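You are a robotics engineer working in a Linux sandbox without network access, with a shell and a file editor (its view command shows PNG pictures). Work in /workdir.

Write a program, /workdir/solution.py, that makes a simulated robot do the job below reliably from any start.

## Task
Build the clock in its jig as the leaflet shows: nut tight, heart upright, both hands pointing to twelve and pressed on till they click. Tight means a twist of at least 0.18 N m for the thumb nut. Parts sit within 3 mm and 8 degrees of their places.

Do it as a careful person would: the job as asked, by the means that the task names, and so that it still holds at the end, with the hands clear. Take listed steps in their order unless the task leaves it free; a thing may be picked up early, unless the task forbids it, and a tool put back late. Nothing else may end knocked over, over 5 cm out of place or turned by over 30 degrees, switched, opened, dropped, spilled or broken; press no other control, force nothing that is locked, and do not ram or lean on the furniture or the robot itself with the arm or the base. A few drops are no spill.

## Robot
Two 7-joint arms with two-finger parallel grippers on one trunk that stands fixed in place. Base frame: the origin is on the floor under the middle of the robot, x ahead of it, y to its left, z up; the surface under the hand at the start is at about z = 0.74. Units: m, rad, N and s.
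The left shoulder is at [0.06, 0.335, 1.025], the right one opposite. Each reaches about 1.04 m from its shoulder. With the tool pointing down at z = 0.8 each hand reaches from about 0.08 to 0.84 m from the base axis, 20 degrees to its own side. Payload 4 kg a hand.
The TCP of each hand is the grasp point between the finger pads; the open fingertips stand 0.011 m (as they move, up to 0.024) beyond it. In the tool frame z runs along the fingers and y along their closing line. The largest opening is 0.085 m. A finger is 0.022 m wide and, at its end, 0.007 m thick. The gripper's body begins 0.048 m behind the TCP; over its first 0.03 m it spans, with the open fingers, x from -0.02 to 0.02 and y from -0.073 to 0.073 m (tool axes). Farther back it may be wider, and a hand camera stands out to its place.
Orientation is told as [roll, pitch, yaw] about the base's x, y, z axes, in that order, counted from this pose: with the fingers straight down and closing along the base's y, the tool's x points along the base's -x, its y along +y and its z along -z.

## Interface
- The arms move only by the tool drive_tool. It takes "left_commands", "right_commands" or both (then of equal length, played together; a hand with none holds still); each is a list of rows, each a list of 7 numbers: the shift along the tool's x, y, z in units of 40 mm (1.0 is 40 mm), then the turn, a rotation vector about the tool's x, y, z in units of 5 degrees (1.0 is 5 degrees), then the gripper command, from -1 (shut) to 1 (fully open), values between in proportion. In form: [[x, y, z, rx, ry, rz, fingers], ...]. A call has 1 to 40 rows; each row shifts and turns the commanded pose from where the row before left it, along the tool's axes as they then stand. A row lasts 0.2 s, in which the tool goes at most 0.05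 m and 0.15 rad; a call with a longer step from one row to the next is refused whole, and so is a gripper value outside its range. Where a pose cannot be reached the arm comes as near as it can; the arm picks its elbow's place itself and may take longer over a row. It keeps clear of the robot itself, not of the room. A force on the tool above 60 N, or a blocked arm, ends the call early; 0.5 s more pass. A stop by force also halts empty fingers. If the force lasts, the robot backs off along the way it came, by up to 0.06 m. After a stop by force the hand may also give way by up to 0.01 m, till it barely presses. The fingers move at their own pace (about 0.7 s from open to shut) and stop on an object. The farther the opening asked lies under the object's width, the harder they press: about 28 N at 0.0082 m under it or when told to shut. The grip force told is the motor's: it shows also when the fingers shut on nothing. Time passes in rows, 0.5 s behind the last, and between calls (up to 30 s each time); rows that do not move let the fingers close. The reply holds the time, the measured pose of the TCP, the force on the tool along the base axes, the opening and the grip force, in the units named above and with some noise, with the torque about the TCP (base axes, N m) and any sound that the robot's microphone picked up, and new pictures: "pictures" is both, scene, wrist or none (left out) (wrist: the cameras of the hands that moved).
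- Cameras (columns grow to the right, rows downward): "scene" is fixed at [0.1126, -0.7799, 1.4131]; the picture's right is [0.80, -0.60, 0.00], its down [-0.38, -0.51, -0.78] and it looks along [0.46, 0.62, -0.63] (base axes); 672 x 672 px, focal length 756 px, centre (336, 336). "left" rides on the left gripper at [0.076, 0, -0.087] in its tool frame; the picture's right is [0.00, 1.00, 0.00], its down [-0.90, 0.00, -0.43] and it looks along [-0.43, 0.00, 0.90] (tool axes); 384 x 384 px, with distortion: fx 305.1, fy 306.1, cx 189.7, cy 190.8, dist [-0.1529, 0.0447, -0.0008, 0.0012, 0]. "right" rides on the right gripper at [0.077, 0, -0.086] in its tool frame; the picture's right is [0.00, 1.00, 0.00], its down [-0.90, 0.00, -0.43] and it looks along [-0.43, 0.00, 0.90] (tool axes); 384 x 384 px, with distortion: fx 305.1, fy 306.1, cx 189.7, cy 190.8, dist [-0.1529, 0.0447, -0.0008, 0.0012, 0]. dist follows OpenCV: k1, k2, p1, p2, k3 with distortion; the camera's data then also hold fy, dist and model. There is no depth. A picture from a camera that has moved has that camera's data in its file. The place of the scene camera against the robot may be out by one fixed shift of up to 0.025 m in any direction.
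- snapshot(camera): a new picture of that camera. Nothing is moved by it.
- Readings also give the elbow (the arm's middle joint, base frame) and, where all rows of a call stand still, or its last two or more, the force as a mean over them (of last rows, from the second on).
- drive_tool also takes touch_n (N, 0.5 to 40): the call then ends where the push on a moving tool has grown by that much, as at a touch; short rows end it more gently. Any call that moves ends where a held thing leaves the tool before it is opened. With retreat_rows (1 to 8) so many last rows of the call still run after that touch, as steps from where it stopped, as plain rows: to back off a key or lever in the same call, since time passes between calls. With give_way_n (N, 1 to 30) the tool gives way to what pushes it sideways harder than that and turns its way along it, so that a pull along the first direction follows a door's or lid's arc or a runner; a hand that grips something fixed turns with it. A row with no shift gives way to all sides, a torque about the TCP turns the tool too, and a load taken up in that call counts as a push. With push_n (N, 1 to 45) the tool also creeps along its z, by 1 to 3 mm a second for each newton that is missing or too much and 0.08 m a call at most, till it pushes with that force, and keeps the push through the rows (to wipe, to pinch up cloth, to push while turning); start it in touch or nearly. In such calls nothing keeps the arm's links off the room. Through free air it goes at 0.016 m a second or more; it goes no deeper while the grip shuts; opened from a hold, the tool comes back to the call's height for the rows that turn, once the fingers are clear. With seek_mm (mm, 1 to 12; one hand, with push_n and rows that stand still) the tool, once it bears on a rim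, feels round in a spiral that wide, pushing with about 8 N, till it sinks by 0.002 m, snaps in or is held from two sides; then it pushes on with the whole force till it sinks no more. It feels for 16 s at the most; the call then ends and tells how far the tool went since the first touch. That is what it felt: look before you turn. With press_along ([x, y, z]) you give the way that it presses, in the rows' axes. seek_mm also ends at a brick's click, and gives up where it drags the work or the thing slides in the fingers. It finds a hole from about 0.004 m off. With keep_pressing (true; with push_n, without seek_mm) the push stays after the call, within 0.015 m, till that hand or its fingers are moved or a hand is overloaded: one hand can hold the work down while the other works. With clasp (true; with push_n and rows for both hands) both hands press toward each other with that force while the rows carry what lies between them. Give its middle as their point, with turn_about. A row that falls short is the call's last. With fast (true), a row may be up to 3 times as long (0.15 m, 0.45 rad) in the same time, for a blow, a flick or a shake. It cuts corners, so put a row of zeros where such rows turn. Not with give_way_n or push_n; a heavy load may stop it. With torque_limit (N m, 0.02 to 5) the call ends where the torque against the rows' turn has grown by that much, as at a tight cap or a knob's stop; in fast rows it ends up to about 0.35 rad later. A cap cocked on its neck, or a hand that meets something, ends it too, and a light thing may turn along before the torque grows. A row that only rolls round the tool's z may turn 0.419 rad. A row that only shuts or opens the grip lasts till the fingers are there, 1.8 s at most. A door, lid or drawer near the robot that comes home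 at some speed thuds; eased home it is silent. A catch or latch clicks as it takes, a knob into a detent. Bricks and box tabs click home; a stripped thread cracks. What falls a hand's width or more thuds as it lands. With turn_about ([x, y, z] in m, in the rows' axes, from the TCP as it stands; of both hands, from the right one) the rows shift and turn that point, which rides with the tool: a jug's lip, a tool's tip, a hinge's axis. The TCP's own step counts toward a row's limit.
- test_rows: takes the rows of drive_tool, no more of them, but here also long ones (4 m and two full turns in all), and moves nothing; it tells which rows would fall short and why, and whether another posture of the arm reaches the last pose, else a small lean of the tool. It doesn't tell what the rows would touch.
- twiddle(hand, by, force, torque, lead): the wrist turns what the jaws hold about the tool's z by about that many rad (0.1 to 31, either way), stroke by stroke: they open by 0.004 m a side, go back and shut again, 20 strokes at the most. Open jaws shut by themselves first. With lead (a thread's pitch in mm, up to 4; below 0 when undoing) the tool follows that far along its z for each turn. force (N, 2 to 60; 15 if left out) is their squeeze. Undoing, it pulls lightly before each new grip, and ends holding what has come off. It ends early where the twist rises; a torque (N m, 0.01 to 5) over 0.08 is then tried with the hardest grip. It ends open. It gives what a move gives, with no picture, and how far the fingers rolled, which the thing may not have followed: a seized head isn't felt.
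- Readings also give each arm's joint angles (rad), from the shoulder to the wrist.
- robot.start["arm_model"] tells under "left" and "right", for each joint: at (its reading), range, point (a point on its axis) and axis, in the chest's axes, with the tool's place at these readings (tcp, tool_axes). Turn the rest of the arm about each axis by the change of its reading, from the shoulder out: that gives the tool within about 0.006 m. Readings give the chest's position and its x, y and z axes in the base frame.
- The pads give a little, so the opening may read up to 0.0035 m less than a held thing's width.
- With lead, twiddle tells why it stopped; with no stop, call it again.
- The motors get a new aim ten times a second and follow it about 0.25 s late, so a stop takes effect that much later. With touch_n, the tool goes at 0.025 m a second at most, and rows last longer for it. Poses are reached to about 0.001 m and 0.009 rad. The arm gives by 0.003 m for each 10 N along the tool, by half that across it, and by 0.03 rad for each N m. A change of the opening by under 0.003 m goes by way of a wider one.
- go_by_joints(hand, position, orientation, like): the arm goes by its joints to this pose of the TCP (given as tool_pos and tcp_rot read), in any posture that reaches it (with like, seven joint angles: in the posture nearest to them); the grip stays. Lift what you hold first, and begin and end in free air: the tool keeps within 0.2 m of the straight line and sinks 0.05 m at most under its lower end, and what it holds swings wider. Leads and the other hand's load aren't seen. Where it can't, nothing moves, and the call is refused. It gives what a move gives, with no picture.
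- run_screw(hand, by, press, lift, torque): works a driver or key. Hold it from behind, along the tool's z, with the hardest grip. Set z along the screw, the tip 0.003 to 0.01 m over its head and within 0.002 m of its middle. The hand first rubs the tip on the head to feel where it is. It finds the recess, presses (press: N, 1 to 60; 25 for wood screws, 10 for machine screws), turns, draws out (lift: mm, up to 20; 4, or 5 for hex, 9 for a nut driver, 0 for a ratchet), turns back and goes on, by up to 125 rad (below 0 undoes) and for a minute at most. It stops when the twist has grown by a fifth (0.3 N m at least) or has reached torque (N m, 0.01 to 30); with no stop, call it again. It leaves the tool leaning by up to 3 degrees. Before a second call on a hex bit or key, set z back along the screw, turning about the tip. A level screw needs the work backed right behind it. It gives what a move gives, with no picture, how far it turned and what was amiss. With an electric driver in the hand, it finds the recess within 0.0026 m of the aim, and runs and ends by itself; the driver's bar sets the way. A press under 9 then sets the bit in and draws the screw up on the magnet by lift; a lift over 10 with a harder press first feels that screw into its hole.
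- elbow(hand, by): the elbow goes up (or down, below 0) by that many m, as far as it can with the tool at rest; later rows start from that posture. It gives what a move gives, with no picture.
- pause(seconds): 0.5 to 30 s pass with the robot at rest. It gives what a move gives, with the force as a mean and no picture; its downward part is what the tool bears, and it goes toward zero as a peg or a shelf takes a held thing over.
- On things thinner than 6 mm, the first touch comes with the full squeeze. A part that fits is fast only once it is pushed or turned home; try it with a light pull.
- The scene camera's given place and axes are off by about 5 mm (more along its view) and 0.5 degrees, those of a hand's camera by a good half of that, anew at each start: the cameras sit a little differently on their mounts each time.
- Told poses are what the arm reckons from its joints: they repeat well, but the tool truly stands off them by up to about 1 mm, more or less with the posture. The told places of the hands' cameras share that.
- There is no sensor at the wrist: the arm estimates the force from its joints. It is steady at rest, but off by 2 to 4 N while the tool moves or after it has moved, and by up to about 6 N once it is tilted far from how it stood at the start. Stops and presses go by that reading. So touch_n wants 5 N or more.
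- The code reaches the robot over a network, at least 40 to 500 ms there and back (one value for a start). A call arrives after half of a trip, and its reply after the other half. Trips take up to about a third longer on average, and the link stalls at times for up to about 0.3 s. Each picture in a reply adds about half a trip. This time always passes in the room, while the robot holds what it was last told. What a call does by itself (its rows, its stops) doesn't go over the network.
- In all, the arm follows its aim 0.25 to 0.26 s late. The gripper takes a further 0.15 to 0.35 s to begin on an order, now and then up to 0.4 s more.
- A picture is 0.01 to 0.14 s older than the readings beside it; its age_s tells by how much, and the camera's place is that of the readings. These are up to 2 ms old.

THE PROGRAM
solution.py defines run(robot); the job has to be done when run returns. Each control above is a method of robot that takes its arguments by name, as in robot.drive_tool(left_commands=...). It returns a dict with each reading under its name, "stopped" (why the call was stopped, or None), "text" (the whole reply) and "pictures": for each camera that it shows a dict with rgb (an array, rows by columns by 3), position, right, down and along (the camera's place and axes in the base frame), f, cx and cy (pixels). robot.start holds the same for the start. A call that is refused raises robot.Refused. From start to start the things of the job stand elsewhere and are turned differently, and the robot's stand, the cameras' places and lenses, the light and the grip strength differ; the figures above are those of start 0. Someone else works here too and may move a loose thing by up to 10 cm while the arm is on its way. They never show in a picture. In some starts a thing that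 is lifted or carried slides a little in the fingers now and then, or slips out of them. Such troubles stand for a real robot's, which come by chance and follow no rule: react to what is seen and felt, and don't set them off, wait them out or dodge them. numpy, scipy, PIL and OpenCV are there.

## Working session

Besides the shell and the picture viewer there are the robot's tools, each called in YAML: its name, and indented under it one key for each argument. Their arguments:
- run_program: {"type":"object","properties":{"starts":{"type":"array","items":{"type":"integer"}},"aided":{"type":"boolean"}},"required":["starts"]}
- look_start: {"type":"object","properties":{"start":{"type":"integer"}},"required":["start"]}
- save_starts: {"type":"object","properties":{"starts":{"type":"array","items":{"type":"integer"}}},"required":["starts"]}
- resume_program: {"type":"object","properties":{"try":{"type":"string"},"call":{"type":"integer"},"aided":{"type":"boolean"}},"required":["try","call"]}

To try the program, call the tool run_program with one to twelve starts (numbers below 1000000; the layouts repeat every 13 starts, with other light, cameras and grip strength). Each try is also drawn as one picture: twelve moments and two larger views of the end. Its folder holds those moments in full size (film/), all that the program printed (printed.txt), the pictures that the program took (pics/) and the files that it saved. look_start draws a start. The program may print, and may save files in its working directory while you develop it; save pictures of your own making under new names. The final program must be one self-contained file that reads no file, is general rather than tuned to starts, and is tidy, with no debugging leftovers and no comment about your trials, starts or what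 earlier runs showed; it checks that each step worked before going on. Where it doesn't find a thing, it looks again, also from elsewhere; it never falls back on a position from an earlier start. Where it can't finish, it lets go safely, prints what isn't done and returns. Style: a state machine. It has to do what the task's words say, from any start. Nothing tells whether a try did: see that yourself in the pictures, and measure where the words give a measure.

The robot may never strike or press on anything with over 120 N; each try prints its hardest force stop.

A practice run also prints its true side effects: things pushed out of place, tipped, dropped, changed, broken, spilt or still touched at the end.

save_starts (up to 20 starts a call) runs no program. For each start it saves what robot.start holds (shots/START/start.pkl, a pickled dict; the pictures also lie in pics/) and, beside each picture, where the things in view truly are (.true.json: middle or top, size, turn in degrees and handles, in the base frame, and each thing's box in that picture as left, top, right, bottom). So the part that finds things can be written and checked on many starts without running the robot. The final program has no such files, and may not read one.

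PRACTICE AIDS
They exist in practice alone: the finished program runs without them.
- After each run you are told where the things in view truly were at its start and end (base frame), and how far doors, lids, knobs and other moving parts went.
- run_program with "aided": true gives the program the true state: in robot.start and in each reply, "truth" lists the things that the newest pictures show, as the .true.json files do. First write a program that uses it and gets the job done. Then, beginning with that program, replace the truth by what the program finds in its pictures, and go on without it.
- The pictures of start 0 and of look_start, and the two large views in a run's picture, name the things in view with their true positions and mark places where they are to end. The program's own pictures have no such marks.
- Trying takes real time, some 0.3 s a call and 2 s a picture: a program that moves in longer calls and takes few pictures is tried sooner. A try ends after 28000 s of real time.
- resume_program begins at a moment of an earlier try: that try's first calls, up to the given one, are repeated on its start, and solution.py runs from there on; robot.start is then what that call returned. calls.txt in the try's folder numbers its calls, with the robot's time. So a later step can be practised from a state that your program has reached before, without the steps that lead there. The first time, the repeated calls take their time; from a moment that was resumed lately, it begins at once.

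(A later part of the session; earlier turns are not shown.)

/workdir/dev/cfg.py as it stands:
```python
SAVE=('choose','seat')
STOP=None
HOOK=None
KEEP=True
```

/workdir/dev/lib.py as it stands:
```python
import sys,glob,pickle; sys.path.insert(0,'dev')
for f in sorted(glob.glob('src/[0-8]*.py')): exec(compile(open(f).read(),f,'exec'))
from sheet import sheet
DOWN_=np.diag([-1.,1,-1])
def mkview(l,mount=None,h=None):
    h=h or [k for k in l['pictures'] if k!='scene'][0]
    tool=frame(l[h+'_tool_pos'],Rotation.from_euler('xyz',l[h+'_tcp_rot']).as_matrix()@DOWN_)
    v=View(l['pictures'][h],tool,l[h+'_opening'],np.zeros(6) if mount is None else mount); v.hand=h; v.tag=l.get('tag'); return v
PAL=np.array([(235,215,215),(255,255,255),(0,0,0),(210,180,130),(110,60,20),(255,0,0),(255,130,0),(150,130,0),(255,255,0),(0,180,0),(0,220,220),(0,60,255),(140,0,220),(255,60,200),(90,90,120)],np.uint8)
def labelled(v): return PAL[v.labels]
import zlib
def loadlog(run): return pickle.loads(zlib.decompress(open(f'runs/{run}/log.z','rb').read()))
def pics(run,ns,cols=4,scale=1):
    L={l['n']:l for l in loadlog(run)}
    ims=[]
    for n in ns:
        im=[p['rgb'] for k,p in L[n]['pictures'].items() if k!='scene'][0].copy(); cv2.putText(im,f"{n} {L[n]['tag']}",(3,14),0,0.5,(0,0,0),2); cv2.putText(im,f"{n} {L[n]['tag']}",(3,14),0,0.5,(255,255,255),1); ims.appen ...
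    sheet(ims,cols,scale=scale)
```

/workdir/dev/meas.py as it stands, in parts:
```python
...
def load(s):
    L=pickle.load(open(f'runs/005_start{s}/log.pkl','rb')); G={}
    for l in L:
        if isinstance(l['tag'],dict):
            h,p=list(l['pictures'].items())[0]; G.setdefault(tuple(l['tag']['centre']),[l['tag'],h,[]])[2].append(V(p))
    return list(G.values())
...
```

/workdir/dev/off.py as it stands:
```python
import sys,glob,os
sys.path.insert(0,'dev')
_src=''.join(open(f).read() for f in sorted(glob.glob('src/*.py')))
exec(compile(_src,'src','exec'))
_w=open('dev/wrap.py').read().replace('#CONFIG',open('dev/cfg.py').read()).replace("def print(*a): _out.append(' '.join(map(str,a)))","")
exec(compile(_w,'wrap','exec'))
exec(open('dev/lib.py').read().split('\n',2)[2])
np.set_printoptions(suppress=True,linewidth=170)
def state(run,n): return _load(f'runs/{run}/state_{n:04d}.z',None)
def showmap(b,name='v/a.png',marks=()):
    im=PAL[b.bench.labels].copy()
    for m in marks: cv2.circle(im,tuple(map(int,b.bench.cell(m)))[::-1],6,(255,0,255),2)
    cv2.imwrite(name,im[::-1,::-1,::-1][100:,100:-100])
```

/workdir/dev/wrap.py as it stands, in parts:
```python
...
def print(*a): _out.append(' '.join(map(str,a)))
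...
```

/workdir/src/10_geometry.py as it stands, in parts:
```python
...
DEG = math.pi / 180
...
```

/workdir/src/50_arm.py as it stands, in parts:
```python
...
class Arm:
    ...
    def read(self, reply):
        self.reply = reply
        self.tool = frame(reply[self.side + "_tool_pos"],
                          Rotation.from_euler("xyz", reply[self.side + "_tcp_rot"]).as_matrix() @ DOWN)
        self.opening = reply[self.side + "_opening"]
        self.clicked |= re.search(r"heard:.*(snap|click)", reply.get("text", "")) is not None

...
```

run_program:
  starts: [0,2,4,5,7,11]
  aided: true

```text
start 0: the program ran to its end; ended at 1263 s after 348 calls; force stops 0; side effects: none; picture: runs/012_start0/film.png
truly, at the start (base frame, m): clock movement middle [0.561, -0.002, 0.771], turned 104.0 degrees; clock dial middle [0.47, -0.441, 0.749], turned -49.0 degrees; round peg middle [0.562, -0.085, 0.752], turned -36.0 degrees; heart peg middle [0.72, -0.066, 0.751], turned 53.0 degrees; round peg middle [0.434, -0.01, 0.752], turned 89.0 degrees; round peg middle [0.764, -0.164, 0.752], turned 92.0 degrees; square peg middle [0.452, -0.089, 0.751], turned 17.0 degrees; round peg middle [0.426, -0.154, 0.752], turned -28.0 degrees; round peg middle [0.481, -0.232, 0.752], turned 155.0 degrees; square peg middle [0.729, 0.058, 0.751], turned 152.0 degrees; round peg middle [0.84, 0.157, 0.752], turned 34.0 degrees; square peg middle [0.475, -0.159, 0.751], turned 112.0 degrees; round peg middle [0.463, 0.131, 0.752], turned -82.0 degrees; round peg middle [0.471, 0.217, 0.752], turned 50.0 degrees; thumb nut middle [0.771, -0.066, 0.744], turned -46.0 degrees; hour hand middle [0.862, 0.073, 0.745], turned -119.0 degrees
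truly, at the end (base frame, m): clock dial middle [0.614, -0.18, 0.775], turned -91.0 degrees; round peg middle [0.534, -0.017, 0.752], turned -35.0 degrees; round peg middle [0.434, -0.01, 0.752], turned 89.0 degrees; square peg middle [0.563, -0.354, 0.749], turned 150.0 degrees; round peg middle [0.426, -0.154, 0.752], turned -28.0 degrees; round peg middle [0.481, -0.232, 0.752], turned 155.0 degrees; round peg middle [0.84, 0.157, 0.752], turned 34.0 degrees; square peg middle [0.49, -0.154, 0.749], turned 112.0 degrees; round peg middle [0.463, 0.131, 0.752], turned -82.0 degrees; round peg middle [0.471, 0.217, 0.752], turned 50.0 degrees; minute hand middle [0.688, -0.287, 0.746], turned 82.0 degrees
SEAT square peg at 3: the right hand does not come up: None
SEAT square peg at 3: the right hand does not come up: None
GRASP square peg at 3: the left arm stopped on its way: None
LOCATE square peg at 3: the left arm stopped on its way: None
ALIGN square peg at 3: it slipped out of the fingers
GRASP square peg at 3: the left arm stopped on its way: None
the hands are not clear: the left arm stopped on its way: None
Not done: fit the square peg at 3, fit the square peg at 6, fit the square peg at 9, fit the heart peg at 12, fit the teal peg at 5, fit the green peg
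calls 348 cpu 58 built 3

start 2: the program ran to its end; ended at 434 s after 120 calls; force stops 0; side effects: none; picture: runs/012_start2/film.png
truly, at the start (base frame, m): clock movement middle [0.499, 0.103, 0.771], turned 154.0 degrees; clock dial middle [0.611, -0.375, 0.749], turned 23.0 degrees; round peg middle [0.527, 0.368, 0.752], turned -151.0 degrees; heart peg middle [0.568, 0.205, 0.751], turned -106.0 degrees; round peg middle [0.671, 0.473, 0.752], turned 172.0 degrees; round peg middle [0.701, 0.135, 0.752], turned 88.0 degrees; square peg middle [0.756, 0.101, 0.751], turned 109.0 degrees; round peg middle [0.843, 0.271, 0.752], turned 77.0 degrees; round peg middle [0.617, 0.125, 0.752], turned 49.0 degrees; square peg middle [0.802, 0.092, 0.751], turned 21.0 degrees; round peg middle [0.779, 0.443, 0.752], turned -114.0 degrees; square peg middle [0.925, 0.378, 0.751], turned -58.0 degrees; round peg middle [0.699, 0.079, 0.752], turned -170.0 degrees; round peg middle [0.516, 0.186, 0.752], turned -115.0 degrees; thumb nut middle [0.672, -0.196, 0.744], turned 168.0 degrees; hour hand middle [0.738, -0.187, 0.745], turned 70.0 degrees
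truly, at the end (base frame, m): clock movement middle [0.672, -0.03, 0.781], turned -90.0 degrees; clock dial middle [0.664, -0.029, 0.775], turned -89.0 degrees; round peg middle [0.527, 0.368, 0.752], turned -151.0 degrees; heart peg middle [0.568, 0.205, 0.751], turned -106.0 degrees; round peg middle [0.671, 0.473, 0.752], turned 172.0 degrees; round peg middle [0.701, 0.135, 0.752], turned 88.0 degrees; square peg middle [0.756, 0.101, 0.751], turned 109.0 degrees; round peg middle [0.843, 0.271, 0.752], turned 77.0 degrees; round peg middle [0.617, 0.125, 0.752], turned 49.0 degrees; square peg middle [0.802, 0.092, 0.751], turned 21.0 degrees; round peg middle [0.779, 0.443, 0.752], turned -114.0 degrees; square peg middle [0.925, 0.378, 0.751], turned -58.0 degrees; round peg middle [0.699, 0.079, 0.752], turned -170.0 degrees; round peg middle [0.516, 0.186, 0.752], turned -115.0 degrees; thumb nut middle [0.672, -0.196, 0.744], turned 168.0 degrees; hour hand middle [0.738, -0.187, 0.745], turned 70.0 degrees
ALIGN movement: it slipped out of the fingers
CHECK movement: the right hand does not come up: None
CHECK dial: the right hand does not come up: None
the hands are not clear: the right arm stopped on its way: None
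Not done: fit the dial, fit the thumb nut, fit the square peg at 3, fit the square peg at 6, fit the square peg at 9, fit the heart peg at 12, fit the
calls 120 cpu 71 built 1

start 4: the program ran to its end; ended at 1341 s after 389 calls; force stops 0; side effects: none; picture: runs/012_start4/film.png
truly, at the start (base frame, m): clock movement middle [0.589, -0.014, 0.771], turned -7.0 degrees; clock dial middle [0.524, -0.399, 0.749], turned -152.0 degrees; round peg middle [0.492, 0.126, 0.752], turned 124.0 degrees; heart peg middle [0.672, -0.084, 0.751], turned -39.0 degrees; round peg middle [0.44, 0.251, 0.752], turned 129.0 degrees; round peg middle [0.724, -0.104, 0.752], turned -167.0 degrees; square peg middle [0.813, 0.188, 0.751], turned 93.0 degrees; round peg middle [0.758, -0.02, 0.752], turned -149.0 degrees; round peg middle [0.462, -0.078, 0.752], turned 129.0 degrees; square peg middle [0.805, 0.115, 0.751], turned -119.0 degrees; round peg middle [0.514, 0.2, 0.752], turned 118.0 degrees; square peg middle [0.398, 0.199, 0.751], turned -46.0 degrees; round peg middle [0.598, 0.309, 0.752], turned 17.0 degrees; round peg middle [0.736, 0.097, 0.752], turned 170.0 degrees; thumb nut middle [0.759, 0.25, 0.744], turned 75.0 degrees; hour hand middle [0.753, -0.232, 0.745], turned 113.0 degrees
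truly, at the end (base frame, m): clock dial middle [0.614, -0.18, 0.775], turned -90.0 degrees; square peg middle [0.493, -0.36, 0.749], turned 88.0 degrees; square peg middle [0.614, -0.26, 0.778], turned -90.0 degrees
SEAT square peg at 3: the right hand does not come up: None
SEAT square peg at 3: the right hand does not come up: None
SEAT square peg at 3: the right hand does not come up: None
SEAT square peg at 3: the right hand does not come up: None
SEAT square peg at 3: the right hand does not come up: None
SEAT square peg at 3: the right hand does not come up: None
SEAT square peg at 3: the right hand does not come up: None
Not done: fit the square peg at 3, fit the square peg at 6, fit the square peg at 9, fit the heart peg at 12, fit the teal peg at 5, fit the green peg
calls 389 cpu 57 built 3

start 5: the program ran to its end; ended at 484 s after 143 calls; force stops 0; side effects: none; picture: runs/012_start5/film.png
truly, at the start (base frame, m): clock movement middle [0.585, 0.015, 0.771], turned -10.0 degrees; clock dial middle [0.595, -0.463, 0.749], turned 81.0 degrees; round peg middle [0.712, 0.081, 0.752], turned -157.0 degrees; heart peg middle [0.517, 0.228, 0.751], turned -162.0 degrees; round peg middle [0.739, 0.24, 0.752], turned 111.0 degrees; round peg middle [0.682, -0.216, 0.752], turned -87.0 degrees; square peg middle [0.756, -0.099, 0.751], turned 24.0 degrees; round peg middle [0.711, 0.029, 0.752], turned -123.0 degrees; round peg middle [0.66, 0.009, 0.752], turned 171.0 degrees; square peg middle [0.704, 0.328, 0.751], turned 134.0 degrees; round peg middle [0.649, 0.058, 0.752], turned 124.0 degrees; square peg middle [0.522, 0.02, 0.751], turned -32.0 degrees; round peg middle [0.752, 0.132, 0.752], turned -104.0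 degrees; round peg middle [0.414, 0.08, 0.752], turned 136.0 degrees; thumb nut middle [0.744, -0.031, 0.744], turned 24.0 degrees; hour hand middle [0.403, 0.026, 0.745], turned 108.0 degrees
truly, at the end (base frame, m): clock movement middle [0.622, -0.13, 0.781], turned -90.0 degrees; clock dial middle [0.614, -0.13, 0.775], turned -90.0 degrees; round peg middle [0.712, 0.081, 0.752], turned -157.0 degrees; heart peg middle [0.517, 0.228, 0.751], turned -162.0 degrees; round peg middle [0.739, 0.24, 0.752], turned 111.0 degrees; round peg middle [0.683, -0.299, 0.752], turned -56.0 degrees; square peg middle [0.756, -0.099, 0.751], turned 24.0 degrees; round peg middle [0.711, 0.029, 0.752], turned -123.0 degrees; round peg middle [0.66, 0.009, 0.752], turned 171.0 degrees; square peg middle [0.704, 0.328, 0.751], turned 134.0 degrees; round peg middle [0.649, 0.058, 0.752], turned 124.0 degrees; square peg middle [0.522, 0.02, 0.751], turned -32.0 degrees; round peg middle [0.752, 0.132, 0.752], turned -104.0 degrees; round peg middle [0.414, 0.08, 0.752], turned 136.0 degrees; thumb nut middle [0.744, -0.031, 0.744], turned 24.0 degrees; hour hand middle [0.403, 0.026, 0.745], turned 108.0 degrees
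CHECK movement: the right hand does not come up: None
CHECK dial: the right hand does not come up: None
Not done: fit the thumb nut, fit the square peg at 3, fit the square peg at 6, fit the square peg at 9, fit the heart peg at 12, fit the teal peg at 5
calls 143 cpu 46 built 2

start 7: the program ran to its end; ended at 1255 s after 371 calls; force stops 0; side effects: none; picture: runs/012_start7/film.png
truly, at the start (base frame, m): clock movement middle [0.555, -0.001, 0.771], turned -86.0 degrees; clock dial middle [0.415, -0.404, 0.749], turned 156.0 degrees; round peg middle [0.858, 0.125, 0.752], turned 68.0 degrees; heart peg middle [0.444, 0.072, 0.751], turned -63.0 degrees; round peg middle [0.736, -0.118, 0.752], turned -73.0 degrees; round peg middle [0.34, 0.019, 0.752], turned 147.0 degrees; square peg middle [0.649, -0.085, 0.749], turned -92.0 degrees; round peg middle [0.491, -0.175, 0.752], turned 40.0 degrees; round peg middle [0.736, 0.152, 0.752], turned -23.0 degrees; square peg middle [0.754, 0.199, 0.751], turned -153.0 degrees; round peg middle [0.581, 0.255, 0.752], turned -180.0 degrees; square peg middle [0.628, 0.022, 0.751], turned -13.0 degrees; round peg middle [0.748, -0.04, 0.752], turned 36.0 degrees; round peg middle [0.451, 0.23, 0.752], turned -44.0 degrees; thumb nut middle [0.614, -0.335, 0.744], turned 30.0 degrees; hour hand middle [0.503, -0.097, 0.745], turned 148.0 degrees
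truly, at the end (base frame, m): clock movement middle [0.622, -0.18, 0.781], turned -91.0 degrees; clock dial middle [0.614, -0.181, 0.775], turned -91.0 degrees; round peg middle [0.858, 0.125, 0.752], turned 68.0 degrees; heart peg middle [0.444, 0.072, 0.751], turned -63.0 degrees; round peg middle [0.736, -0.118, 0.752], turned -73.0 degrees; round peg middle [0.34, 0.019, 0.752], turned 147.0 degrees; square peg middle [0.613, -0.261, 0.778], turned 179.0 degrees; round peg middle [0.491, -0.175, 0.752], turned 40.0 degrees; round peg middle [0.736, 0.152, 0.752], turned -23.0 degrees; round peg middle [0.581, 0.255, 0.752], turned -180.0 degrees; square peg middle [0.628, 0.022, 0.751], turned -13.0 degrees; round peg middle [0.748, -0.04, 0.752], turned 36.0 degrees; round peg middle [0.451, 0.23, 0.752], turned -44.0 degrees; thumb nut middle [0.614, -0.18, 0.789], turned 32.0 degrees; hour hand middle [0.503, -0.097, 0.745], turned 148.0 degrees
SEAT square peg at 3: the right hand does not come up: None
SEAT square peg at 3: the right hand does not come up: None
SEAT square peg at 3: the right hand does not come up: None
SEAT square peg at 3: the right hand does not come up: None
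SEAT square peg at 3: the right hand does not come up: None
SEAT square peg at 3: the right hand does not come up: None
SEAT square peg at 3: the right hand does not come up: None
Not done: fit the square peg at 3, fit the square peg at 6, fit the square peg at 9, fit the heart peg at 12, fit the teal peg at 5, fit the green peg
calls 371 cpu 43 built 3

start 11: the program ran to its end; ended at 914 s after 325 calls; force stops 0; side effects: none; picture: runs/012_start11/film.png
truly, at the start (base frame, m): clock movement middle [0.666, 0.22, 0.771], turned 7.0 degrees; clock dial middle [0.514, -0.549, 0.749], turned 69.0 degrees; round peg middle [0.813, -0.043, 0.752], turned 10.0 degrees; heart peg middle [0.865, 0.058, 0.751], turned -78.0 degrees; round peg middle [0.678, -0.101, 0.752], turned 150.0 degrees; round peg middle [0.702, -0.154, 0.752], turned -137.0 degrees; square peg middle [0.725, -0.064, 0.751], turned -4.0 degrees; round peg middle [0.653, -0.163, 0.752], turned -1.0 degrees; round peg middle [0.667, 0.168, 0.752], turned -58.0 degrees; square peg middle [0.767, -0.161, 0.751], turned 160.0 degrees; round peg middle [0.757, 0.101, 0.752], turned -22.0 degrees; square peg middle [0.355, 0.055, 0.751], turned -71.0 degrees; round peg middle [0.765, 0.12, 0.75], turned -175.0 degrees; round peg middle [0.444, 0.156, 0.752], turned -67.0 degrees; thumb nut middle [0.611, -0.118, 0.744], turned -152.0 degrees; hour hand middle [0.771, -0.216, 0.745], turned 134.0 degrees
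truly, at the end (base frame, m): clock movement middle [0.448, -0.046, 0.771], turned -60.0 degrees; clock dial middle [0.514, -0.549, 0.749], turned 69.0 degrees; round peg middle [0.813, -0.043, 0.752], turned 10.0 degrees; heart peg middle [0.865, 0.058, 0.751], turned -78.0 degrees; round peg middle [0.678, -0.101, 0.752], turned 150.0 degrees; round peg middle [0.702, -0.154, 0.752], turned -137.0 degrees; round peg middle [0.667, 0.168, 0.752], turned -58.0 degrees; square peg middle [0.767, -0.161, 0.751], turned 160.0 degrees; square peg middle [0.355, 0.055, 0.751], turned -71.0 degrees; round peg middle [0.444, 0.156, 0.752], turned -67.0 degrees; thumb nut middle [0.611, -0.118, 0.744], turned -152.0 degrees; hour hand middle [0.771, -0.216, 0.745], turned 134.0 degrees; minute hand middle [0.712, -0.396, 0.746], turned -62.0 degrees
Not done: fit the movement, fit the dial, fit the thumb nut, fit the square peg at 3, fit the square peg at 6, fit the square peg at 9, fit the heart 
calls 325 cpu 102 built 0
```

```bash
cd /workdir && sed -n '/locate square peg at 3/,$p' runs/012_start4/debug.txt | cut -c1-250 | head -70
```

```text
#101 t528.7 locate square peg at 3 (773)
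   #103 search square peg at 3 (396.8,199.3,740.0 yaw44.7 lean0.0) iou 0.85 ag 0.81 paint black 0.3s
#103 t535.6 plan square peg at 3 (780)
   cost 0.00 right grasp[396.8,199.3,774.3,-135,0] put[614.1,-259.6,801.3,-180,0] w17.9 op26.9 final True 0.1s
#103 t535.6 grasp square peg at 3 (780)
   #104 fit SQUARE (396.5,198.9,740.0 yaw44.5 lean0.0) ag 0.91 d[-0.2 -0.4 -0. ] w[-0.  -0.  -0.3]
   opening 18.0 tool-put 
#107 t544.5 align square peg at 3 (788)
   #108 hold d[-0.   0.7  0. ] w[ 0.3  2.5 -0.1] lean 3 ag 0.96 0.1s truth-fit [ 0.8  0.3 -0.7] tilt 0 yaw -1
   #108 fit DIAL (613.1,-179.7,765.8 yaw0.3 lean0.0) ag 0.86 d[-0.5 -0.2  0.2] w[ 0.  0. -0.]
#109 t552.1 seat square peg at 3 (798)
   #110 t556.3 drive_tool {'touch_n': 6} [ 615.5 -259.5  801.4] F [-0.8, 0.2, 3.1] op 0.018 stopped in row 15 (right): TOUCH
   #111 t557.7 drive_tool {'push_n': 8} [ 615.5 -259.6  801. ] F [-2.3, -0.5, 7.7] op 0.018 
   #112 t559.2 drive_tool {'push_n': 10} [ 615.6 -259.6  801. ] F [-3.8, -0.6, 10.9] op 0.018 
   opening 18.0 tool-put [ 0.3 -0.5 -0.8]
#112 t559.2 check square peg at 3 (808)
CHECK square peg at 3: the right hand does not come up: None
#114 t563.1 recover square peg at 3 (813)
#117 t568.0 locate square peg at 3 (818)
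   #119 search square peg at 3 (804.7,116.1,740.0 yaw-28.6 lean0.0) iou 0.87 ag 0.87 paint black 0.4s
#119 t574.1 plan square peg at 3 (825)
   cost 1.33 left grasp[799.3,119.0,776.4,151,32] put[614.0,-253.4,803.5,90,32] w17.9 op26.9 final True 0.1s
#119 t574.1 grasp square peg at 3 (825)
   #121 fit SQUARE (805.1,115.0,739.9 yaw-28.8 lean0.0) ag 0.98 d[ 0.4 -1.1 -0.1] w[ 0.  -0.  -0.2]
   opening 18.0 tool-put 
#124 t589.9 align square peg at 3 (838)
ALIGN square peg at 3: the left arm stopped on its way: None
#125 t595.4 recover square peg at 3 (846)
#126 t596.7 set_down square peg at 3 (848)
   #127 hold d[-1.1 -0.9  1.8] w[-0.4 -0.3 -0. ] lean 0 ag 0.98 0.1s truth-fit [ 1.1  0.9 -2.3] tilt 0 yaw -1
#130 t606.0 locate square peg at 3 (859)
LOCATE square peg at 3: the left arm stopped on its way: None
#131 t611.4 recover square peg at 3 (863)
#134 t616.7 locate square peg at 3 (868)
   #137 search square peg at 3 (812.6,188.7,740.0 yaw3.5 lean0.0) iou 0.86 ag 0.89 paint black 0.4s
#137 t627.3 plan square peg at 3 (878)
   cost 1.33 left grasp[806.4,188.3,776.4,184,32] put[614.0,-253.4,803.5,90,32] w17.9 op26.9 final True 0.1s
#137 t627.3 grasp square peg at 3 (878)
   #139 fit SQUARE (813.3,187.5,740.0 yaw3.2 lean0.0) ag 1.00 d[ 0.8 -1.2 -0. ] w[-0.   0.  -0.4]
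   opening 18.0 tool-put 
#142 t643.7 align square peg at 3 (892)
ALIGN square peg at 3: the left arm stopped on its way: None
#143 t649.8 recover square peg at 3 (900)
#144 t651.1 set_down square peg at 3 (902)
   #145 hold d[ 2.2  0.4 -3.7] w[-0.  -3.7  0.3] lean 4 ag 0.93 0.1s truth-fit [-2.9 -0.7  3.4] tilt 1 yaw -1
   #146 t656.1 drive_tool {'touch_n': 6} [ 497.  -323.2  798.8] F [0.6, 1.3, 1.6] op 0.018 stopped in row 7 (left): TOUCH
#148 t659.4 locate square peg at 3 (911)
   #151 search square peg at 3 (498.5,-327.3,740.6 yaw29.0 lean12.0) iou 0.75 ag 0.58 paint black 0.4s
#151 t670.2 plan square peg at 3 (922)
   cost 0.06 right grasp[500.3,-329.9,775.1,-151,0] put[613.8,-262.7,801.5,-180,1] w20.4 op29.4 final True 0.1s
#151 t670.2 grasp square peg at 3 (922)
   #152 fit SQUARE (497.5,-325.8,740.6 yaw27.6 lean12.0) ag 0.40 d[-1.   1.4  0. ] w[-0.   0.  -1.3]
the square peg at 3 is no longer where it was
   opening 29.3 tool-put 
#152 t672.8 locate square peg at 3 (925)
   #154 search square peg at 3 (498.5,-327.6,740.7 yaw28.7 lean11.6) iou 0.74 ag 0.54 paint black 0.3s
#154 t678.5 plan square peg at 3 (931)
   cost 0.10 right grasp[502.3,-333.5,774.3,-241,-12] put[614.3,-259.1,801.4,-179,-1] w18.4 op27.4 final True 0.0s
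#154 t678.5 grasp square peg at 3 (931)
   #155 fit SQUARE (497.0,-326.1,740.6 yaw31.5 lean11.6) ag 0.64 d[-1.5  1.5 -0. ] w[ 0.  -0.   2.8]
   opening 18.0 tool-put 
#158 t688.4 align square peg at 3 (940)
   #159 hold d[0.  0.5 1.8] w[ 1.2 12.8 -0.7] lean 13 ag 0.71 0.1s truth-fit [ 2.1 -0.3 -1.4] tilt 11 yaw -0
   #159 fit DIAL (613.5,-179.7,765.7 yaw0.1 lean0.0) ag 0.75 d[-0.1 -0.1  0.2] w[ 0.   0.  -0.2]
#160 t693.5 seat square peg at 3 (949)
   #161 t696.6 drive_tool {'touch_n': 6} [ 620.5 -259.5  822.8] F [1.0, -1.1, 2.0] op 0.018 stopped in row 10 (right): TOUCH
   #162 t698.0 drive_tool {'push_n': 8} [ 620.9 -259.6  822.4] F [-0.4, -1.2, 7.7] op 0.018 
   #163 t714.9 drive_tool {'push_n': 10, 'seek_mm': 4} [ 620.9 -260.   822.4] F [-0.2, -0.5, 8.9] op 0.018 the right tool went since the first touch: [0.0, -0.0004, -0.0001]
   #164 t716.4 drive_tool {'push_n': 8} [ 620.9 -259.8  822.4] F [-0.5, -0.4, 7.1] op 0.018 
SEAT square peg at 3: the right hand does not come up: None
```

```bash
cd /workdir && cut -c1-220 runs/012_start11/debug.txt | head -70
```

```text
#0 t0 survey  (0)
#10 t34.9 calibrate  (43)
   #15 fit BOARD (628.4,51.3,739.0 yaw0.0 lean0.0) ag 0.94 d[ 4.4 -2.7 -1. ] w[0. 0. 2.] mount[-1.6 -0.   2.6  6.2  2.9 -0.5]
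   #20 fit PLAIN_DIAL (513.6,-548.8,739.8 yaw-0.5 lean0.0) ag 0.99 d[-2.4 -6.8 -0.2] w[0. 0. 0.] mount[4.5 1.  1.2 4.2 2.4 1.2]
   #20 fit DIAL (513.6,-548.8,739.8 yaw158.5 lean0.0) ag 0.99 d[ 0.  0. -0.] w[0. 0. 0.] mount[4.5 0.9 1.1 4.  2.5 0.9]
#20 t78.6 find_jig  (91)
   #22 fit JIG (613.2,-280.2,739.8 yaw0.1 lean0.0) ag 0.83 d[ 1.2 -6.2 -0.2] w[ 0.   0.  -1.9]
   #22 fit JIG (613.2,-280.3,739.8 yaw-180.0 lean0.0) ag 0.79 d[ 1.2 -6.3 -0.2] w[ 0.  0. -2.]
   #22 fit LEAFLET (812.3,-298.6,739.8 yaw0.1 lean60.0) ag 0.62 d[ 5.1 11.5  0. ] w[-0.  0.  0.]
   #22 fit LEAFLET (812.2,-280.8,739.8 yaw0.1 lean60.0) ag 0.69 d[ 5.  14.3  0. ] w[ 0.  -0.   0.1]
   #22 fit LEAFLET (812.2,-280.8,739.8 yaw0.1 lean60.0) ag 0.68 d[ 5.1 -0.7  0. ] w[0.  0.  0.1]
   #22 fit LEAFLET (812.2,-280.8,739.8 yaw0.1 lean60.0) ag 0.68 d[  5.1 -15.7   0. ] w[-0.   0.   0.1]
   #22 fit LEAFLET (812.2,-257.6,739.8 yaw0.1 lean60.0) ag 0.58 d[ 5.1 -7.5  0. ] w[-0. -0.  0.]
#22 t85.5 locate movement (100)
   #24 search movement (665.3,211.3,740.0 yaw97.6 lean0.0) iou 0.86 ag 0.80 paint black 3.2s
#24 t93.9 plan movement (111)
   cost 1.17 left grasp[665.3,211.3,761.8,98,0] put[460.0,50.0,761.8,60,0] w56.0 op65.0 final False 0.4s
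#24 t93.9 grasp movement (111)
   #26 fit MOVEMENT (666.2,212.5,739.5 yaw97.5 lean0.0) ag 0.77 d[ 0.9  1.2 -0.5] w[-0.  -0.  -0.2]
   opening 56.1 tool-put 
#29 t115.4 set_down movement (131)
   #30 hold d[-0.6  1.   1.3] w[-0.6  1.5 -0.1] lean 2 ag 0.62 0.5s truth-fit [ 1.9 -0.9 -1.7] tilt 0 yaw -0
#33 t127.1 locate movement (146)
   #36 search movement (458.5,47.7,740.0 yaw60.2 lean0.0) iou 0.88 ag 0.93 paint black 3.2s
#36 t139.0 plan movement (161)
   cost 0.15 right grasp[458.5,47.7,761.8,-120,0] put[440.0,-40.0,761.8,-150,-0] w56.0 op65.0 final False 0.3s
#36 t139.0 grasp movement (161)
   #37 fit MOVEMENT (458.7,47.3,740.1 yaw60.2 lean0.0) ag 0.89 d[ 0.2 -0.4  0.1] w[-0. -0.  0.]
   opening 56.1 tool-put 
#40 t152.8 set_down movement (173)
   #41 hold d[-0.4  1.   0.1] w[0.4 0.2 0.2] lean 0 ag 0.55 0.5s truth-fit [ 2.5 -1.   0.7] tilt 0 yaw 0
#44 t162.6 locate movement (186)
   #46 search movement (440.2,-39.8,740.0 yaw29.8 lean0.0) iou 0.88 ag 0.86 paint black 3.0s
#46 t167.3 plan movement (194)
   cost 0.02 right grasp[440.2,-39.8,761.8,-150,0] put[440.0,-50.0,761.8,-150,0] w56.0 op65.0 final False 0.3s
#46 t167.3 grasp movement (194)
   #47 fit MOVEMENT (440.3,-39.8,740.2 yaw29.8 lean0.0) ag 0.90 d[ 0.2 -0.   0.2] w[0. 0. 0.]
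   opening 56.1 tool-put 
#50 t180.8 set_down movement (206)
   #51 hold d[-0.7  0.9  0.3] w[-0.1  1.   0.1] lean 1 ag 0.63 0.5s truth-fit [ 2.6 -0.9  0.4] tilt 0 yaw 0
#54 t189.9 locate movement (218)
   #56 search movement (439.9,-50.5,740.0 yaw29.8 lean0.0) iou 0.89 ag 0.90 paint black 3.0s
#56 t194.5 plan movement (229)
   cost 0.01 right grasp[439.9,-50.5,761.8,-150,0] put[440.0,-50.0,761.8,-150,-0] w56.0 op65.0 final False 0.3s
#56 t194.5 grasp movement (229)
   #57 fit MOVEMENT (440.1,-50.9,740.2 yaw29.8 lean0.0) ag 0.91 d[ 0.2 -0.4  0.2] w[-0. -0.  0.]
   opening 56.1 tool-put 
#60 t208.1 set_down movement (242)
   #61 hold d[-0.5  0.7 -0.2] w[0. 1. 0.] lean 1 ag 0.66 0.6s truth-fit [ 2.  -0.6  0.8] tilt 0 yaw 0
#64 t217.6 locate movement (254)
   #66 search movement (440.2,-49.4,740.0 yaw29.8 lean0.0) iou 0.89 ag 0.89 paint black 3.1s
#66 t222.3 plan movement (263)
   cost 0.01 right grasp[440.2,-49.4,761.8,-150,0] put[440.0,-50.0,761.8,-150,0] w56.0 op65.0 final False 0.3s
#66 t222.3 grasp movement (263)
   #67 fit MOVEMENT (440.1,-49.8,740.2 yaw29.8 lean0.0) ag 0.88 d[-0.1 -0.4  0.2] w[0.  0.  0.1]
   opening 56.1 tool-put 
#70 t235.7 set_down movement (277)
   #71 hold d[-0.4  0.7 -0.1] w[-0.1  0.9  0. ] lean 1 ag 0.61 0.6s truth-fit [ 2.8 -0.9  0.3] tilt 0 yaw 0
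   #72 t241.1 drive_tool {'touch_n': 6} [440.1 -48.3 762.2] F [-0.9, 0.1, -0.2] op 0.0561 stopped in row 11 (right): TOUCH
#74 t244.9 locate movement (289)
   #76 search movement (439.7,-49.2,740.0 yaw29.7 lean0.0) iou 0.89 ag 0.90 paint black 3.2s
#76 t249.6 plan movement (299)
   cost 0.01 right grasp[439.7,-49.2,761.8,-150,0] put[440.0,-50.0,761.8,-150,0] w56.0 op65.0 final False 0.3s
#76 t249.6 grasp movement (299)
   #77 fit MOVEMENT (439.5,-49.4,740.2 yaw29.8 lean0.0) ag 0.90 d[-0.2 -0.3  0.2] w[-0.  -0.   0.1]
   opening 56.1 tool-put 
#80 t263.2 set_down movement (313)
   #81 hold d[-0.5  1.1 -0.1] w[0.2 0.9 0. ] lean 1 ag 0.63 0.3s truth-fit [ 2.1 -1.   1. ] tilt 0 yaw 1
#84 t272.2 locate movement (325)
   #86 search movement (440.3,-50.5,740.0 yaw29.5 lean0.0) iou 0.89 ag 0.87 paint black 3.2s
```

```bash
cd /workdir && sed -n '110,131p' runs/012_start4/calls.txt | cut -c1-330; grep -h -o "; the commanded[^|]*" -r runs/00*/printed.txt | sort | uniq -c | head
```

```text
110 556.3 s drive_tool
111 557.7 s drive_tool
112 559.2 s drive_tool
113 560.9 s drive_tool
114 563.1 s drive_tool
115 564.5 s drive_tool
116 565.9 s drive_tool
117 568.0 s drive_tool
118 571.6 s drive_tool
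119 574.1 s drive_tool
120 579.3 s drive_tool
121 583.6 s drive_tool
122 587.0 s drive_tool
123 588.2 s drive_tool
124 589.9 s drive_tool
125 595.4 s drive_tool
126 596.7 s drive_tool
127 599.4 s drive_tool
128 602.5 s drive_tool
129 604.0 s drive_tool
130 606.0 s drive_tool
131 611.4 s drive_tool
      1 ; the commanded pose is now the measured one
      5 ; the commanded pose now lies on the row's line, as far along as the tool got
```

```bash
cd /workdir && cat > dev/t5.py <<'P'
exec(open('dev/off.py').read())
print(sorted(glob.glob('runs/012_start11/state*')))
b=state('012_start11',22)
showmap(b,marks=[b.bench.jig[:2,3]])
P
python3 dev/t5.py
```

```text
['runs/012_start11/state_0022.z']
```

View /workdir/v/a.png

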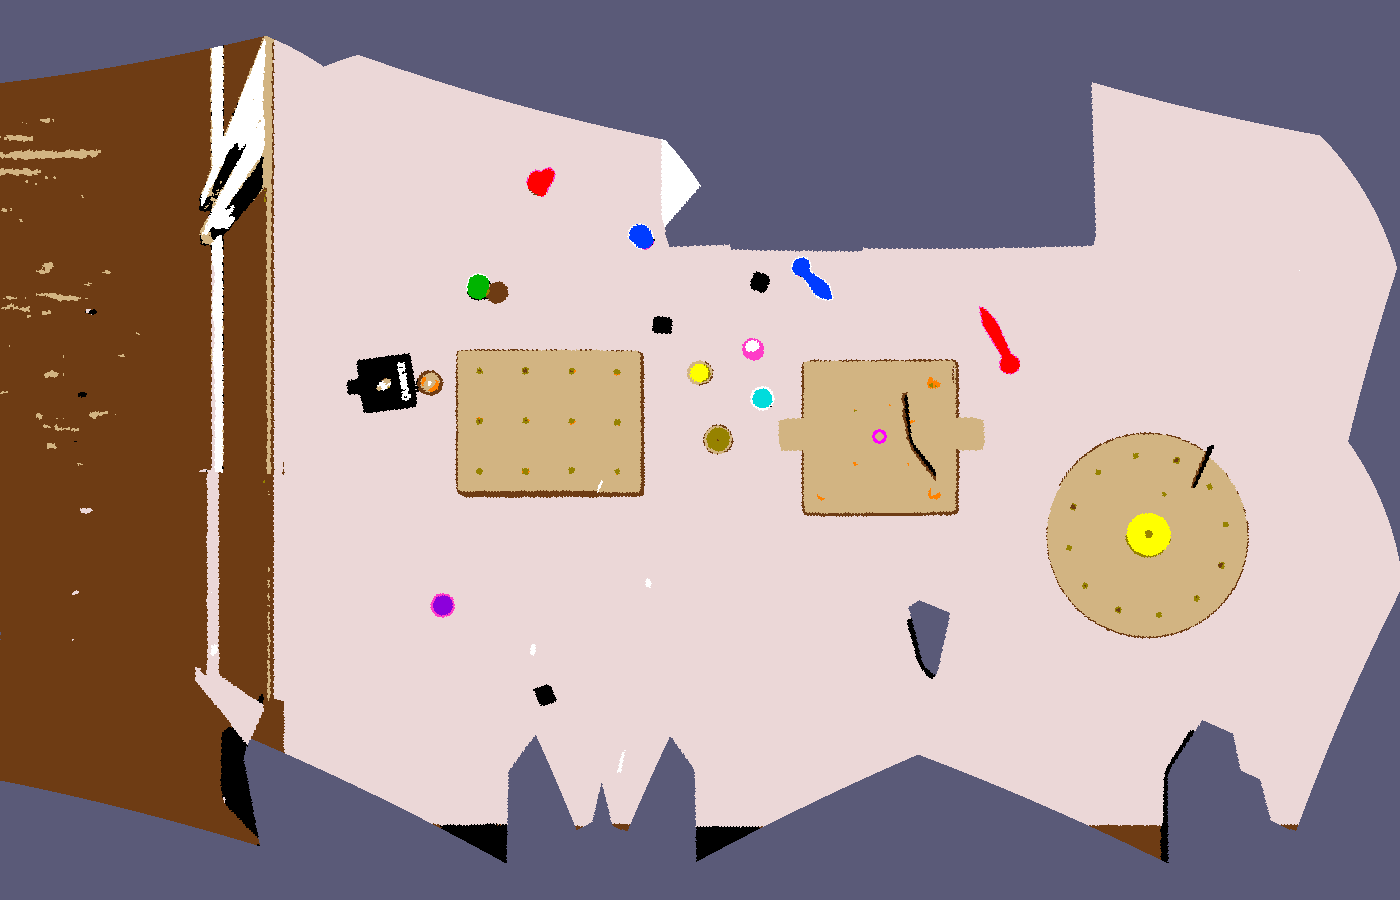

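```bash
cd /workdir && cat > dev/t5.py <<'P'
exec(open('dev/off.py').read())
import pickle
m=pickle.load(open('shots/4/start.pkl','rb'))['arm_model']['left']; print(np.round(m['range'],2).tolist())
L={l['n']:l for l in loadlog('012_start4')}
for n in (121,125,127,130,131,143):
    l=L.get(n)
    if l: print(n,l['tag'],l['left_tool_pos'],np.round(np.array(l['left_tcp_rot'])/DEG),l['left_joint angles'],l['left_elbow'],l['right_tool_pos'],[ (k,v) for k,v in l.items() if not k.startswith(('left_','right_','chest','truth','pictures','tag','n','time'))])
P
python3 dev/t5.py; grep -h "on its way" runs/012_start*/debug.txt | sort | uniq -c; grep -B6 -A3 "on its way" runs/012_start0/debug.txt | cut -c1-200 | head -50
```

```text
[[-3.05, 3.05], [-2.2, 2.2], [-3.05, 3.05], [0.03, 2.53], [-3.05, 3.05], [-2.04, 2.04], [-3.05, 3.05]]
121 grasp square peg at 3 [0.7986, 0.118, 0.8155] [ -1.  32. 151.] [0.187, 0.988, -0.073, 1.19, -0.202, 0.431, 0.454] [0.406, 0.27, 1.257] [0.3599, -0.5203, 1.0198] [('stopped', None), ("left joints allow a turn about the tool's z of", [3.491, -4.014])]
125 align square peg at 3 [0.612, -0.2536, 0.8304] [-0. 32. 90.] [0.539, 1.223, -0.419, 0.654, -0.056, 0.946, 0.974] [0.4019, 0.1321, 1.1698] [0.3598, -0.5203, 1.0198] [('stopped', None), ("left joints allow a turn about the tool's z of", [2.269, -4.363])]
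127 set_down square peg at 3 [0.4965, -0.3232, 0.8107] [ -0.  32. 120.] [0.963, 1.021, -0.002, 1.127, -0.091, 0.438, 0.161] [0.269, 0.0391, 1.2452] [0.3597, -0.5203, 1.0198] [('stopped', None), ("left joints allow a turn about the tool's z of", [3.665, -3.84]), ('hold', ('square peg at 3', array([[ 0.8480481 , -0.        ,  0.52991926, -0.01313414],
       [ 0.        , -1.        , -0.        ,  0.        ],
       [ 0.52991926,  0.        , -0.8480481 ,  0.03431493],
       [ 0.        ,  0.        ,  0.        ,  1.        ]]), array([[-0.86676811, -0.49491165,  0.06144514,  0.50543903],
       [-0.49868724,  0.86133501, -0.09702086, -0.33778332],
       [-0.00490809, -0.11473649, -0.99338384,  0.92510199],
       [ 0.        ,  0.        ,  0.        ,  1.        ]])))]
130 set_down square peg at 3 [0.4968, -0.3241, 0.8169] [ -0.  32. 119.] [0.962, 1.014, -0.005, 1.121, -0.086, 0.452, 0.155] [0.2688, 0.04, 1.247] [0.3599, -0.5202, 1.0198] [('stopped', None), ("left joints allow a turn about the tool's z of", [3.665, -3.84])]
143 align square peg at 3 [0.6114, -0.2539, 0.8312] [-0. 32. 90.] [0.6, 1.196, -0.182, 0.667, -0.325, 0.958, 1.072] [0.386, 0.1131, 1.18] [0.3597, -0.5201, 1.0204] [('stopped', None), ("left joints allow a turn about the tool's z of", [2.094, -4.363])]
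      2 ALIGN square peg at 3: the left arm stopped on its way: None
      1 ALIGN thumb nut: the left arm stopped on its way: None
      2 GRASP square peg at 3: the left arm stopped on its way: None
      2 LOCATE square peg at 3: the left arm stopped on its way: None
      1 LOCATE thumb nut: the left arm stopped on its way: None
      1 the hands are not clear: the left arm stopped on its way: None
      1 the hands are not clear: the right arm stopped on its way: None
   #318 t1175.5 drive_tool {'touch_n': 6} [ 561.7 -353.9  769.3] F [1.4, 0.6, 2.8] op 0.0181 stopped in row 13 (right): TOUCH
#320 t1179.5 locate square peg at 3 (1616)
   #322 search square peg at 3 (572.8,-361.1,749.1 yaw-120.0 lean90.0) iou 0.88 ag 0.91 paint black 0.4s
#322 t1184.2 plan square peg at 3 (1621)
   cost 2.24 left grasp[548.8,-347.2,765.2,150,55] put[473.9,-320.0,767.7,0,-35] w18.3 op27.3 final False 0.1s
#322 t1184.2 grasp square peg at 3 (1621)
GRASP square peg at 3: the left arm stopped on its way: None
#324 t1193.9 recover square peg at 3 (1629)
#327 t1199.6 locate square peg at 3 (1635)
LOCATE square peg at 3: the left arm stopped on its way: None
#328 t1205.2 recover square peg at 3 (1639)
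#331 t1210.3 locate square peg at 3 (1644)
   #335 search square peg at 3 (474.9,-160.6,740.0 yaw111.4 lean0.0) iou 0.89 ag 1.00 paint black 0.4s
--
#340 t1233.5 recover square peg at 3 (1667)
#343 t1239.1 locate square peg at 3 (1673)
   #345 search square peg at 3 (572.9,-361.4,749.1 yaw-120.2 lean90.0) iou 0.89 ag 0.88 paint black 0.4s
#345 t1244.3 plan square peg at 3 (1678)
   cost 3.30 left grasp[549.2,-347.6,768.2,-30,-25] put[553.5,-350.5,767.4,150,65] w18.2 op27.2 final False 0.1s
#345 t1244.3 grasp square peg at 3 (1678)
GRASP square peg at 3: the left arm stopped on its way: None
#347 t1255.3 finish square peg at 3 (1687)
the hands are not clear: the left arm stopped on its way: None
Not done: fit the square peg at 3, fit the square peg at 6, fit the square peg at 9, fit the heart peg at 12, fit the teal peg at 5, fit the green peg at 4, fit the yellow peg at 2, fit the orange peg
```

```bash
cd /workdir && sed -n '/locate movement/,$p' runs/012_start2/debug.txt | cut -c1-200 | head -90
```

```text
#22 t84.0 locate movement (101)
   #24 search movement (503.3,110.3,740.0 yaw-115.7 lean0.0) iou 0.86 ag 0.92 paint black 3.3s
#24 t91.3 plan movement (112)
   cost 0.78 left grasp[504.8,113.3,763.7,64,12] put[662.2,-30.5,773.9,180,12] w56.0 op65.0 final True 0.1s
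#24 t91.3 grasp movement (112)
   #26 fit MOVEMENT (501.6,111.0,739.6 yaw-115.3 lean0.0) ag 0.76 d[-1.7  0.6 -0.4] w[-0.  -0.   0.4]
   opening 56.0 tool-put 
#29 t113.7 align movement (133)
ALIGN movement: it slipped out of the fingers
#30 t119.3 recover movement (140)
#33 t124.7 locate movement (146)
   #36 search movement (664.8,-31.2,760.0 yaw-34.2 lean0.0) iou 0.87 ag 0.89 paint black 17.9s
#36 t135.7 plan movement (177)
   cost 4.19 right grasp[662.0,-29.3,783.7,-214,12] put[662.2,-30.5,773.9,-180,12] w56.0 op65.0 final True 0.1s
#36 t135.7 grasp movement (177)
   #37 fit MOVEMENT (664.6,-31.3,759.8 yaw-34.2 lean0.0) ag 0.88 d[-0.2 -0.1 -0.2] w[ 0.  0. -0.]
   opening 56.0 tool-put 
#40 t164.5 align movement (198)
   #41 hold d[-0.4  0.3  0.9] w[ 0.3 -0.8  0. ] lean 1 ag 0.78 0.5s truth-fit [-1.2 -0.2 -0.1] tilt 0 yaw -0
   #41 fit JIG (665.2,-30.6,740.0 yaw0.1 lean0.0) ag 0.78 d[-0.3 -0.2 -0.3] w[0. 0. 0.]
#42 t168.9 seat movement (205)
   #43 t172.9 drive_tool {'touch_n': 6} [661.7 -29.7 774.2] F [-0.1, -1.3, 1.0] op 0.056 stopped in row 13 (right): TOUCH
   #44 t174.4 drive_tool {'push_n': 8} [661.9 -29.6 774.1] F [-2.8, -1.9, 7.4] op 0.056 
   opening 56.0 tool-put [0.2 0.8 0. ]
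#44 t174.4 check movement (212)
CHECK movement: the right hand does not come up: None
#46 t178.4 recover movement (216)
#49 t183.6 locate movement (221)
   #51 search movement (665.6,-29.6,750.3 yaw0.0 lean0.0) iou 0.84 ag 0.78 paint black 17.1s
#51 t188.2 plan movement (246)
   cost 4.19 right grasp[662.0,-29.3,783.7,-214,12] put[661.7,-30.4,774.1,-180,13] w56.0 op65.0 final True 0.0s
#51 t188.2 locate minute hand (247)
   #53 search minute hand (527.4,-46.9,740.0 yaw113.2 lean0.0) iou 0.94 ag 0.90 paint red 0.9s
#53 t210.6 plan minute hand (265)
   cost 4.19 right grasp[662.0,-29.3,783.7,-214,12] put[661.7,-30.4,774.1,-180,13] w56.0 op65.0 final True 0.0s
#53 t210.6 locate dial (265)
   #55 search dial (612.6,-375.6,739.8 yaw113.5 lean0.0) ag 1.00 0.2s
#55 t217.7 plan dial (273)
   cost 0.28 right grasp[612.6,-375.6,774.0,-150,0] put[665.6,-29.6,800.8,-262,0] w41.9 op50.9 final True 0.2s
#55 t217.7 grasp dial (273)
   #56 fit DIAL (612.1,-375.9,739.3 yaw113.5 lean0.0) ag 0.99 d[-0.5 -0.3 -0.5] w[ 0.  0. -0.]
   opening 40.3 tool-put 
#59 t228.3 align dial (287)
   #60 hold d[-0.2 -0.2 -0.1] w[0.1 0.2 0.2] lean 0 ag 0.76 1.0s truth-fit [-0.4  0.5  0.1] tilt 0 yaw -0
#61 t235.9 seat dial (300)
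   #63 t242.1 drive_tool {'push_n': 8} [665.  -30.  799.3] F [-3.8, -1.1, 6.5] op 0.0403 
   opening 40.3 tool-put [-0.5  0.5 -0.9]
#63 t242.1 check dial (309)
CHECK dial: the right hand does not come up: None
#65 t246.3 recover dial (314)
#68 t253.5 locate dial (322)
   #70 search dial (675.3,302.8,739.2 yaw-27.2 lean6.4) ag 0.19 2.8s
#70 t259.0 survey dial (332)
#80 t292.3 locate dial (373)
   #82 search dial (675.6,302.8,739.4 yaw-23.6 lean14.7) ag 0.18 2.9s
#82 t299.5 survey dial (384)
#92 t331.7 locate dial (422)
   #94 search dial (672.6,301.6,743.9 yaw-26.6 lean15.6) ag 0.20 2.9s
#94 t338.4 survey dial (433)
#104 t373.4 locate dial (469)
   #107 search dial (676.0,302.8,737.9 yaw-27.4 lean5.7) ag 0.19 3.0s
#107 t383.0 survey dial (484)
#117 t417.5 locate dial (523)
   #119 search dial (675.5,302.6,741.0 yaw7.5 lean15.6) ag 0.18 3.3s
#119 t425.5 finish dial (536)
the hands are not clear: the right arm stopped on its way: None
Not done: fit the dial, fit the thumb nut, fit the square peg at 3, fit the square peg at 6, fit the square peg at 9, fit the heart peg at 12, fit the teal peg at 5, fit the green peg at 4, fit the ye
```

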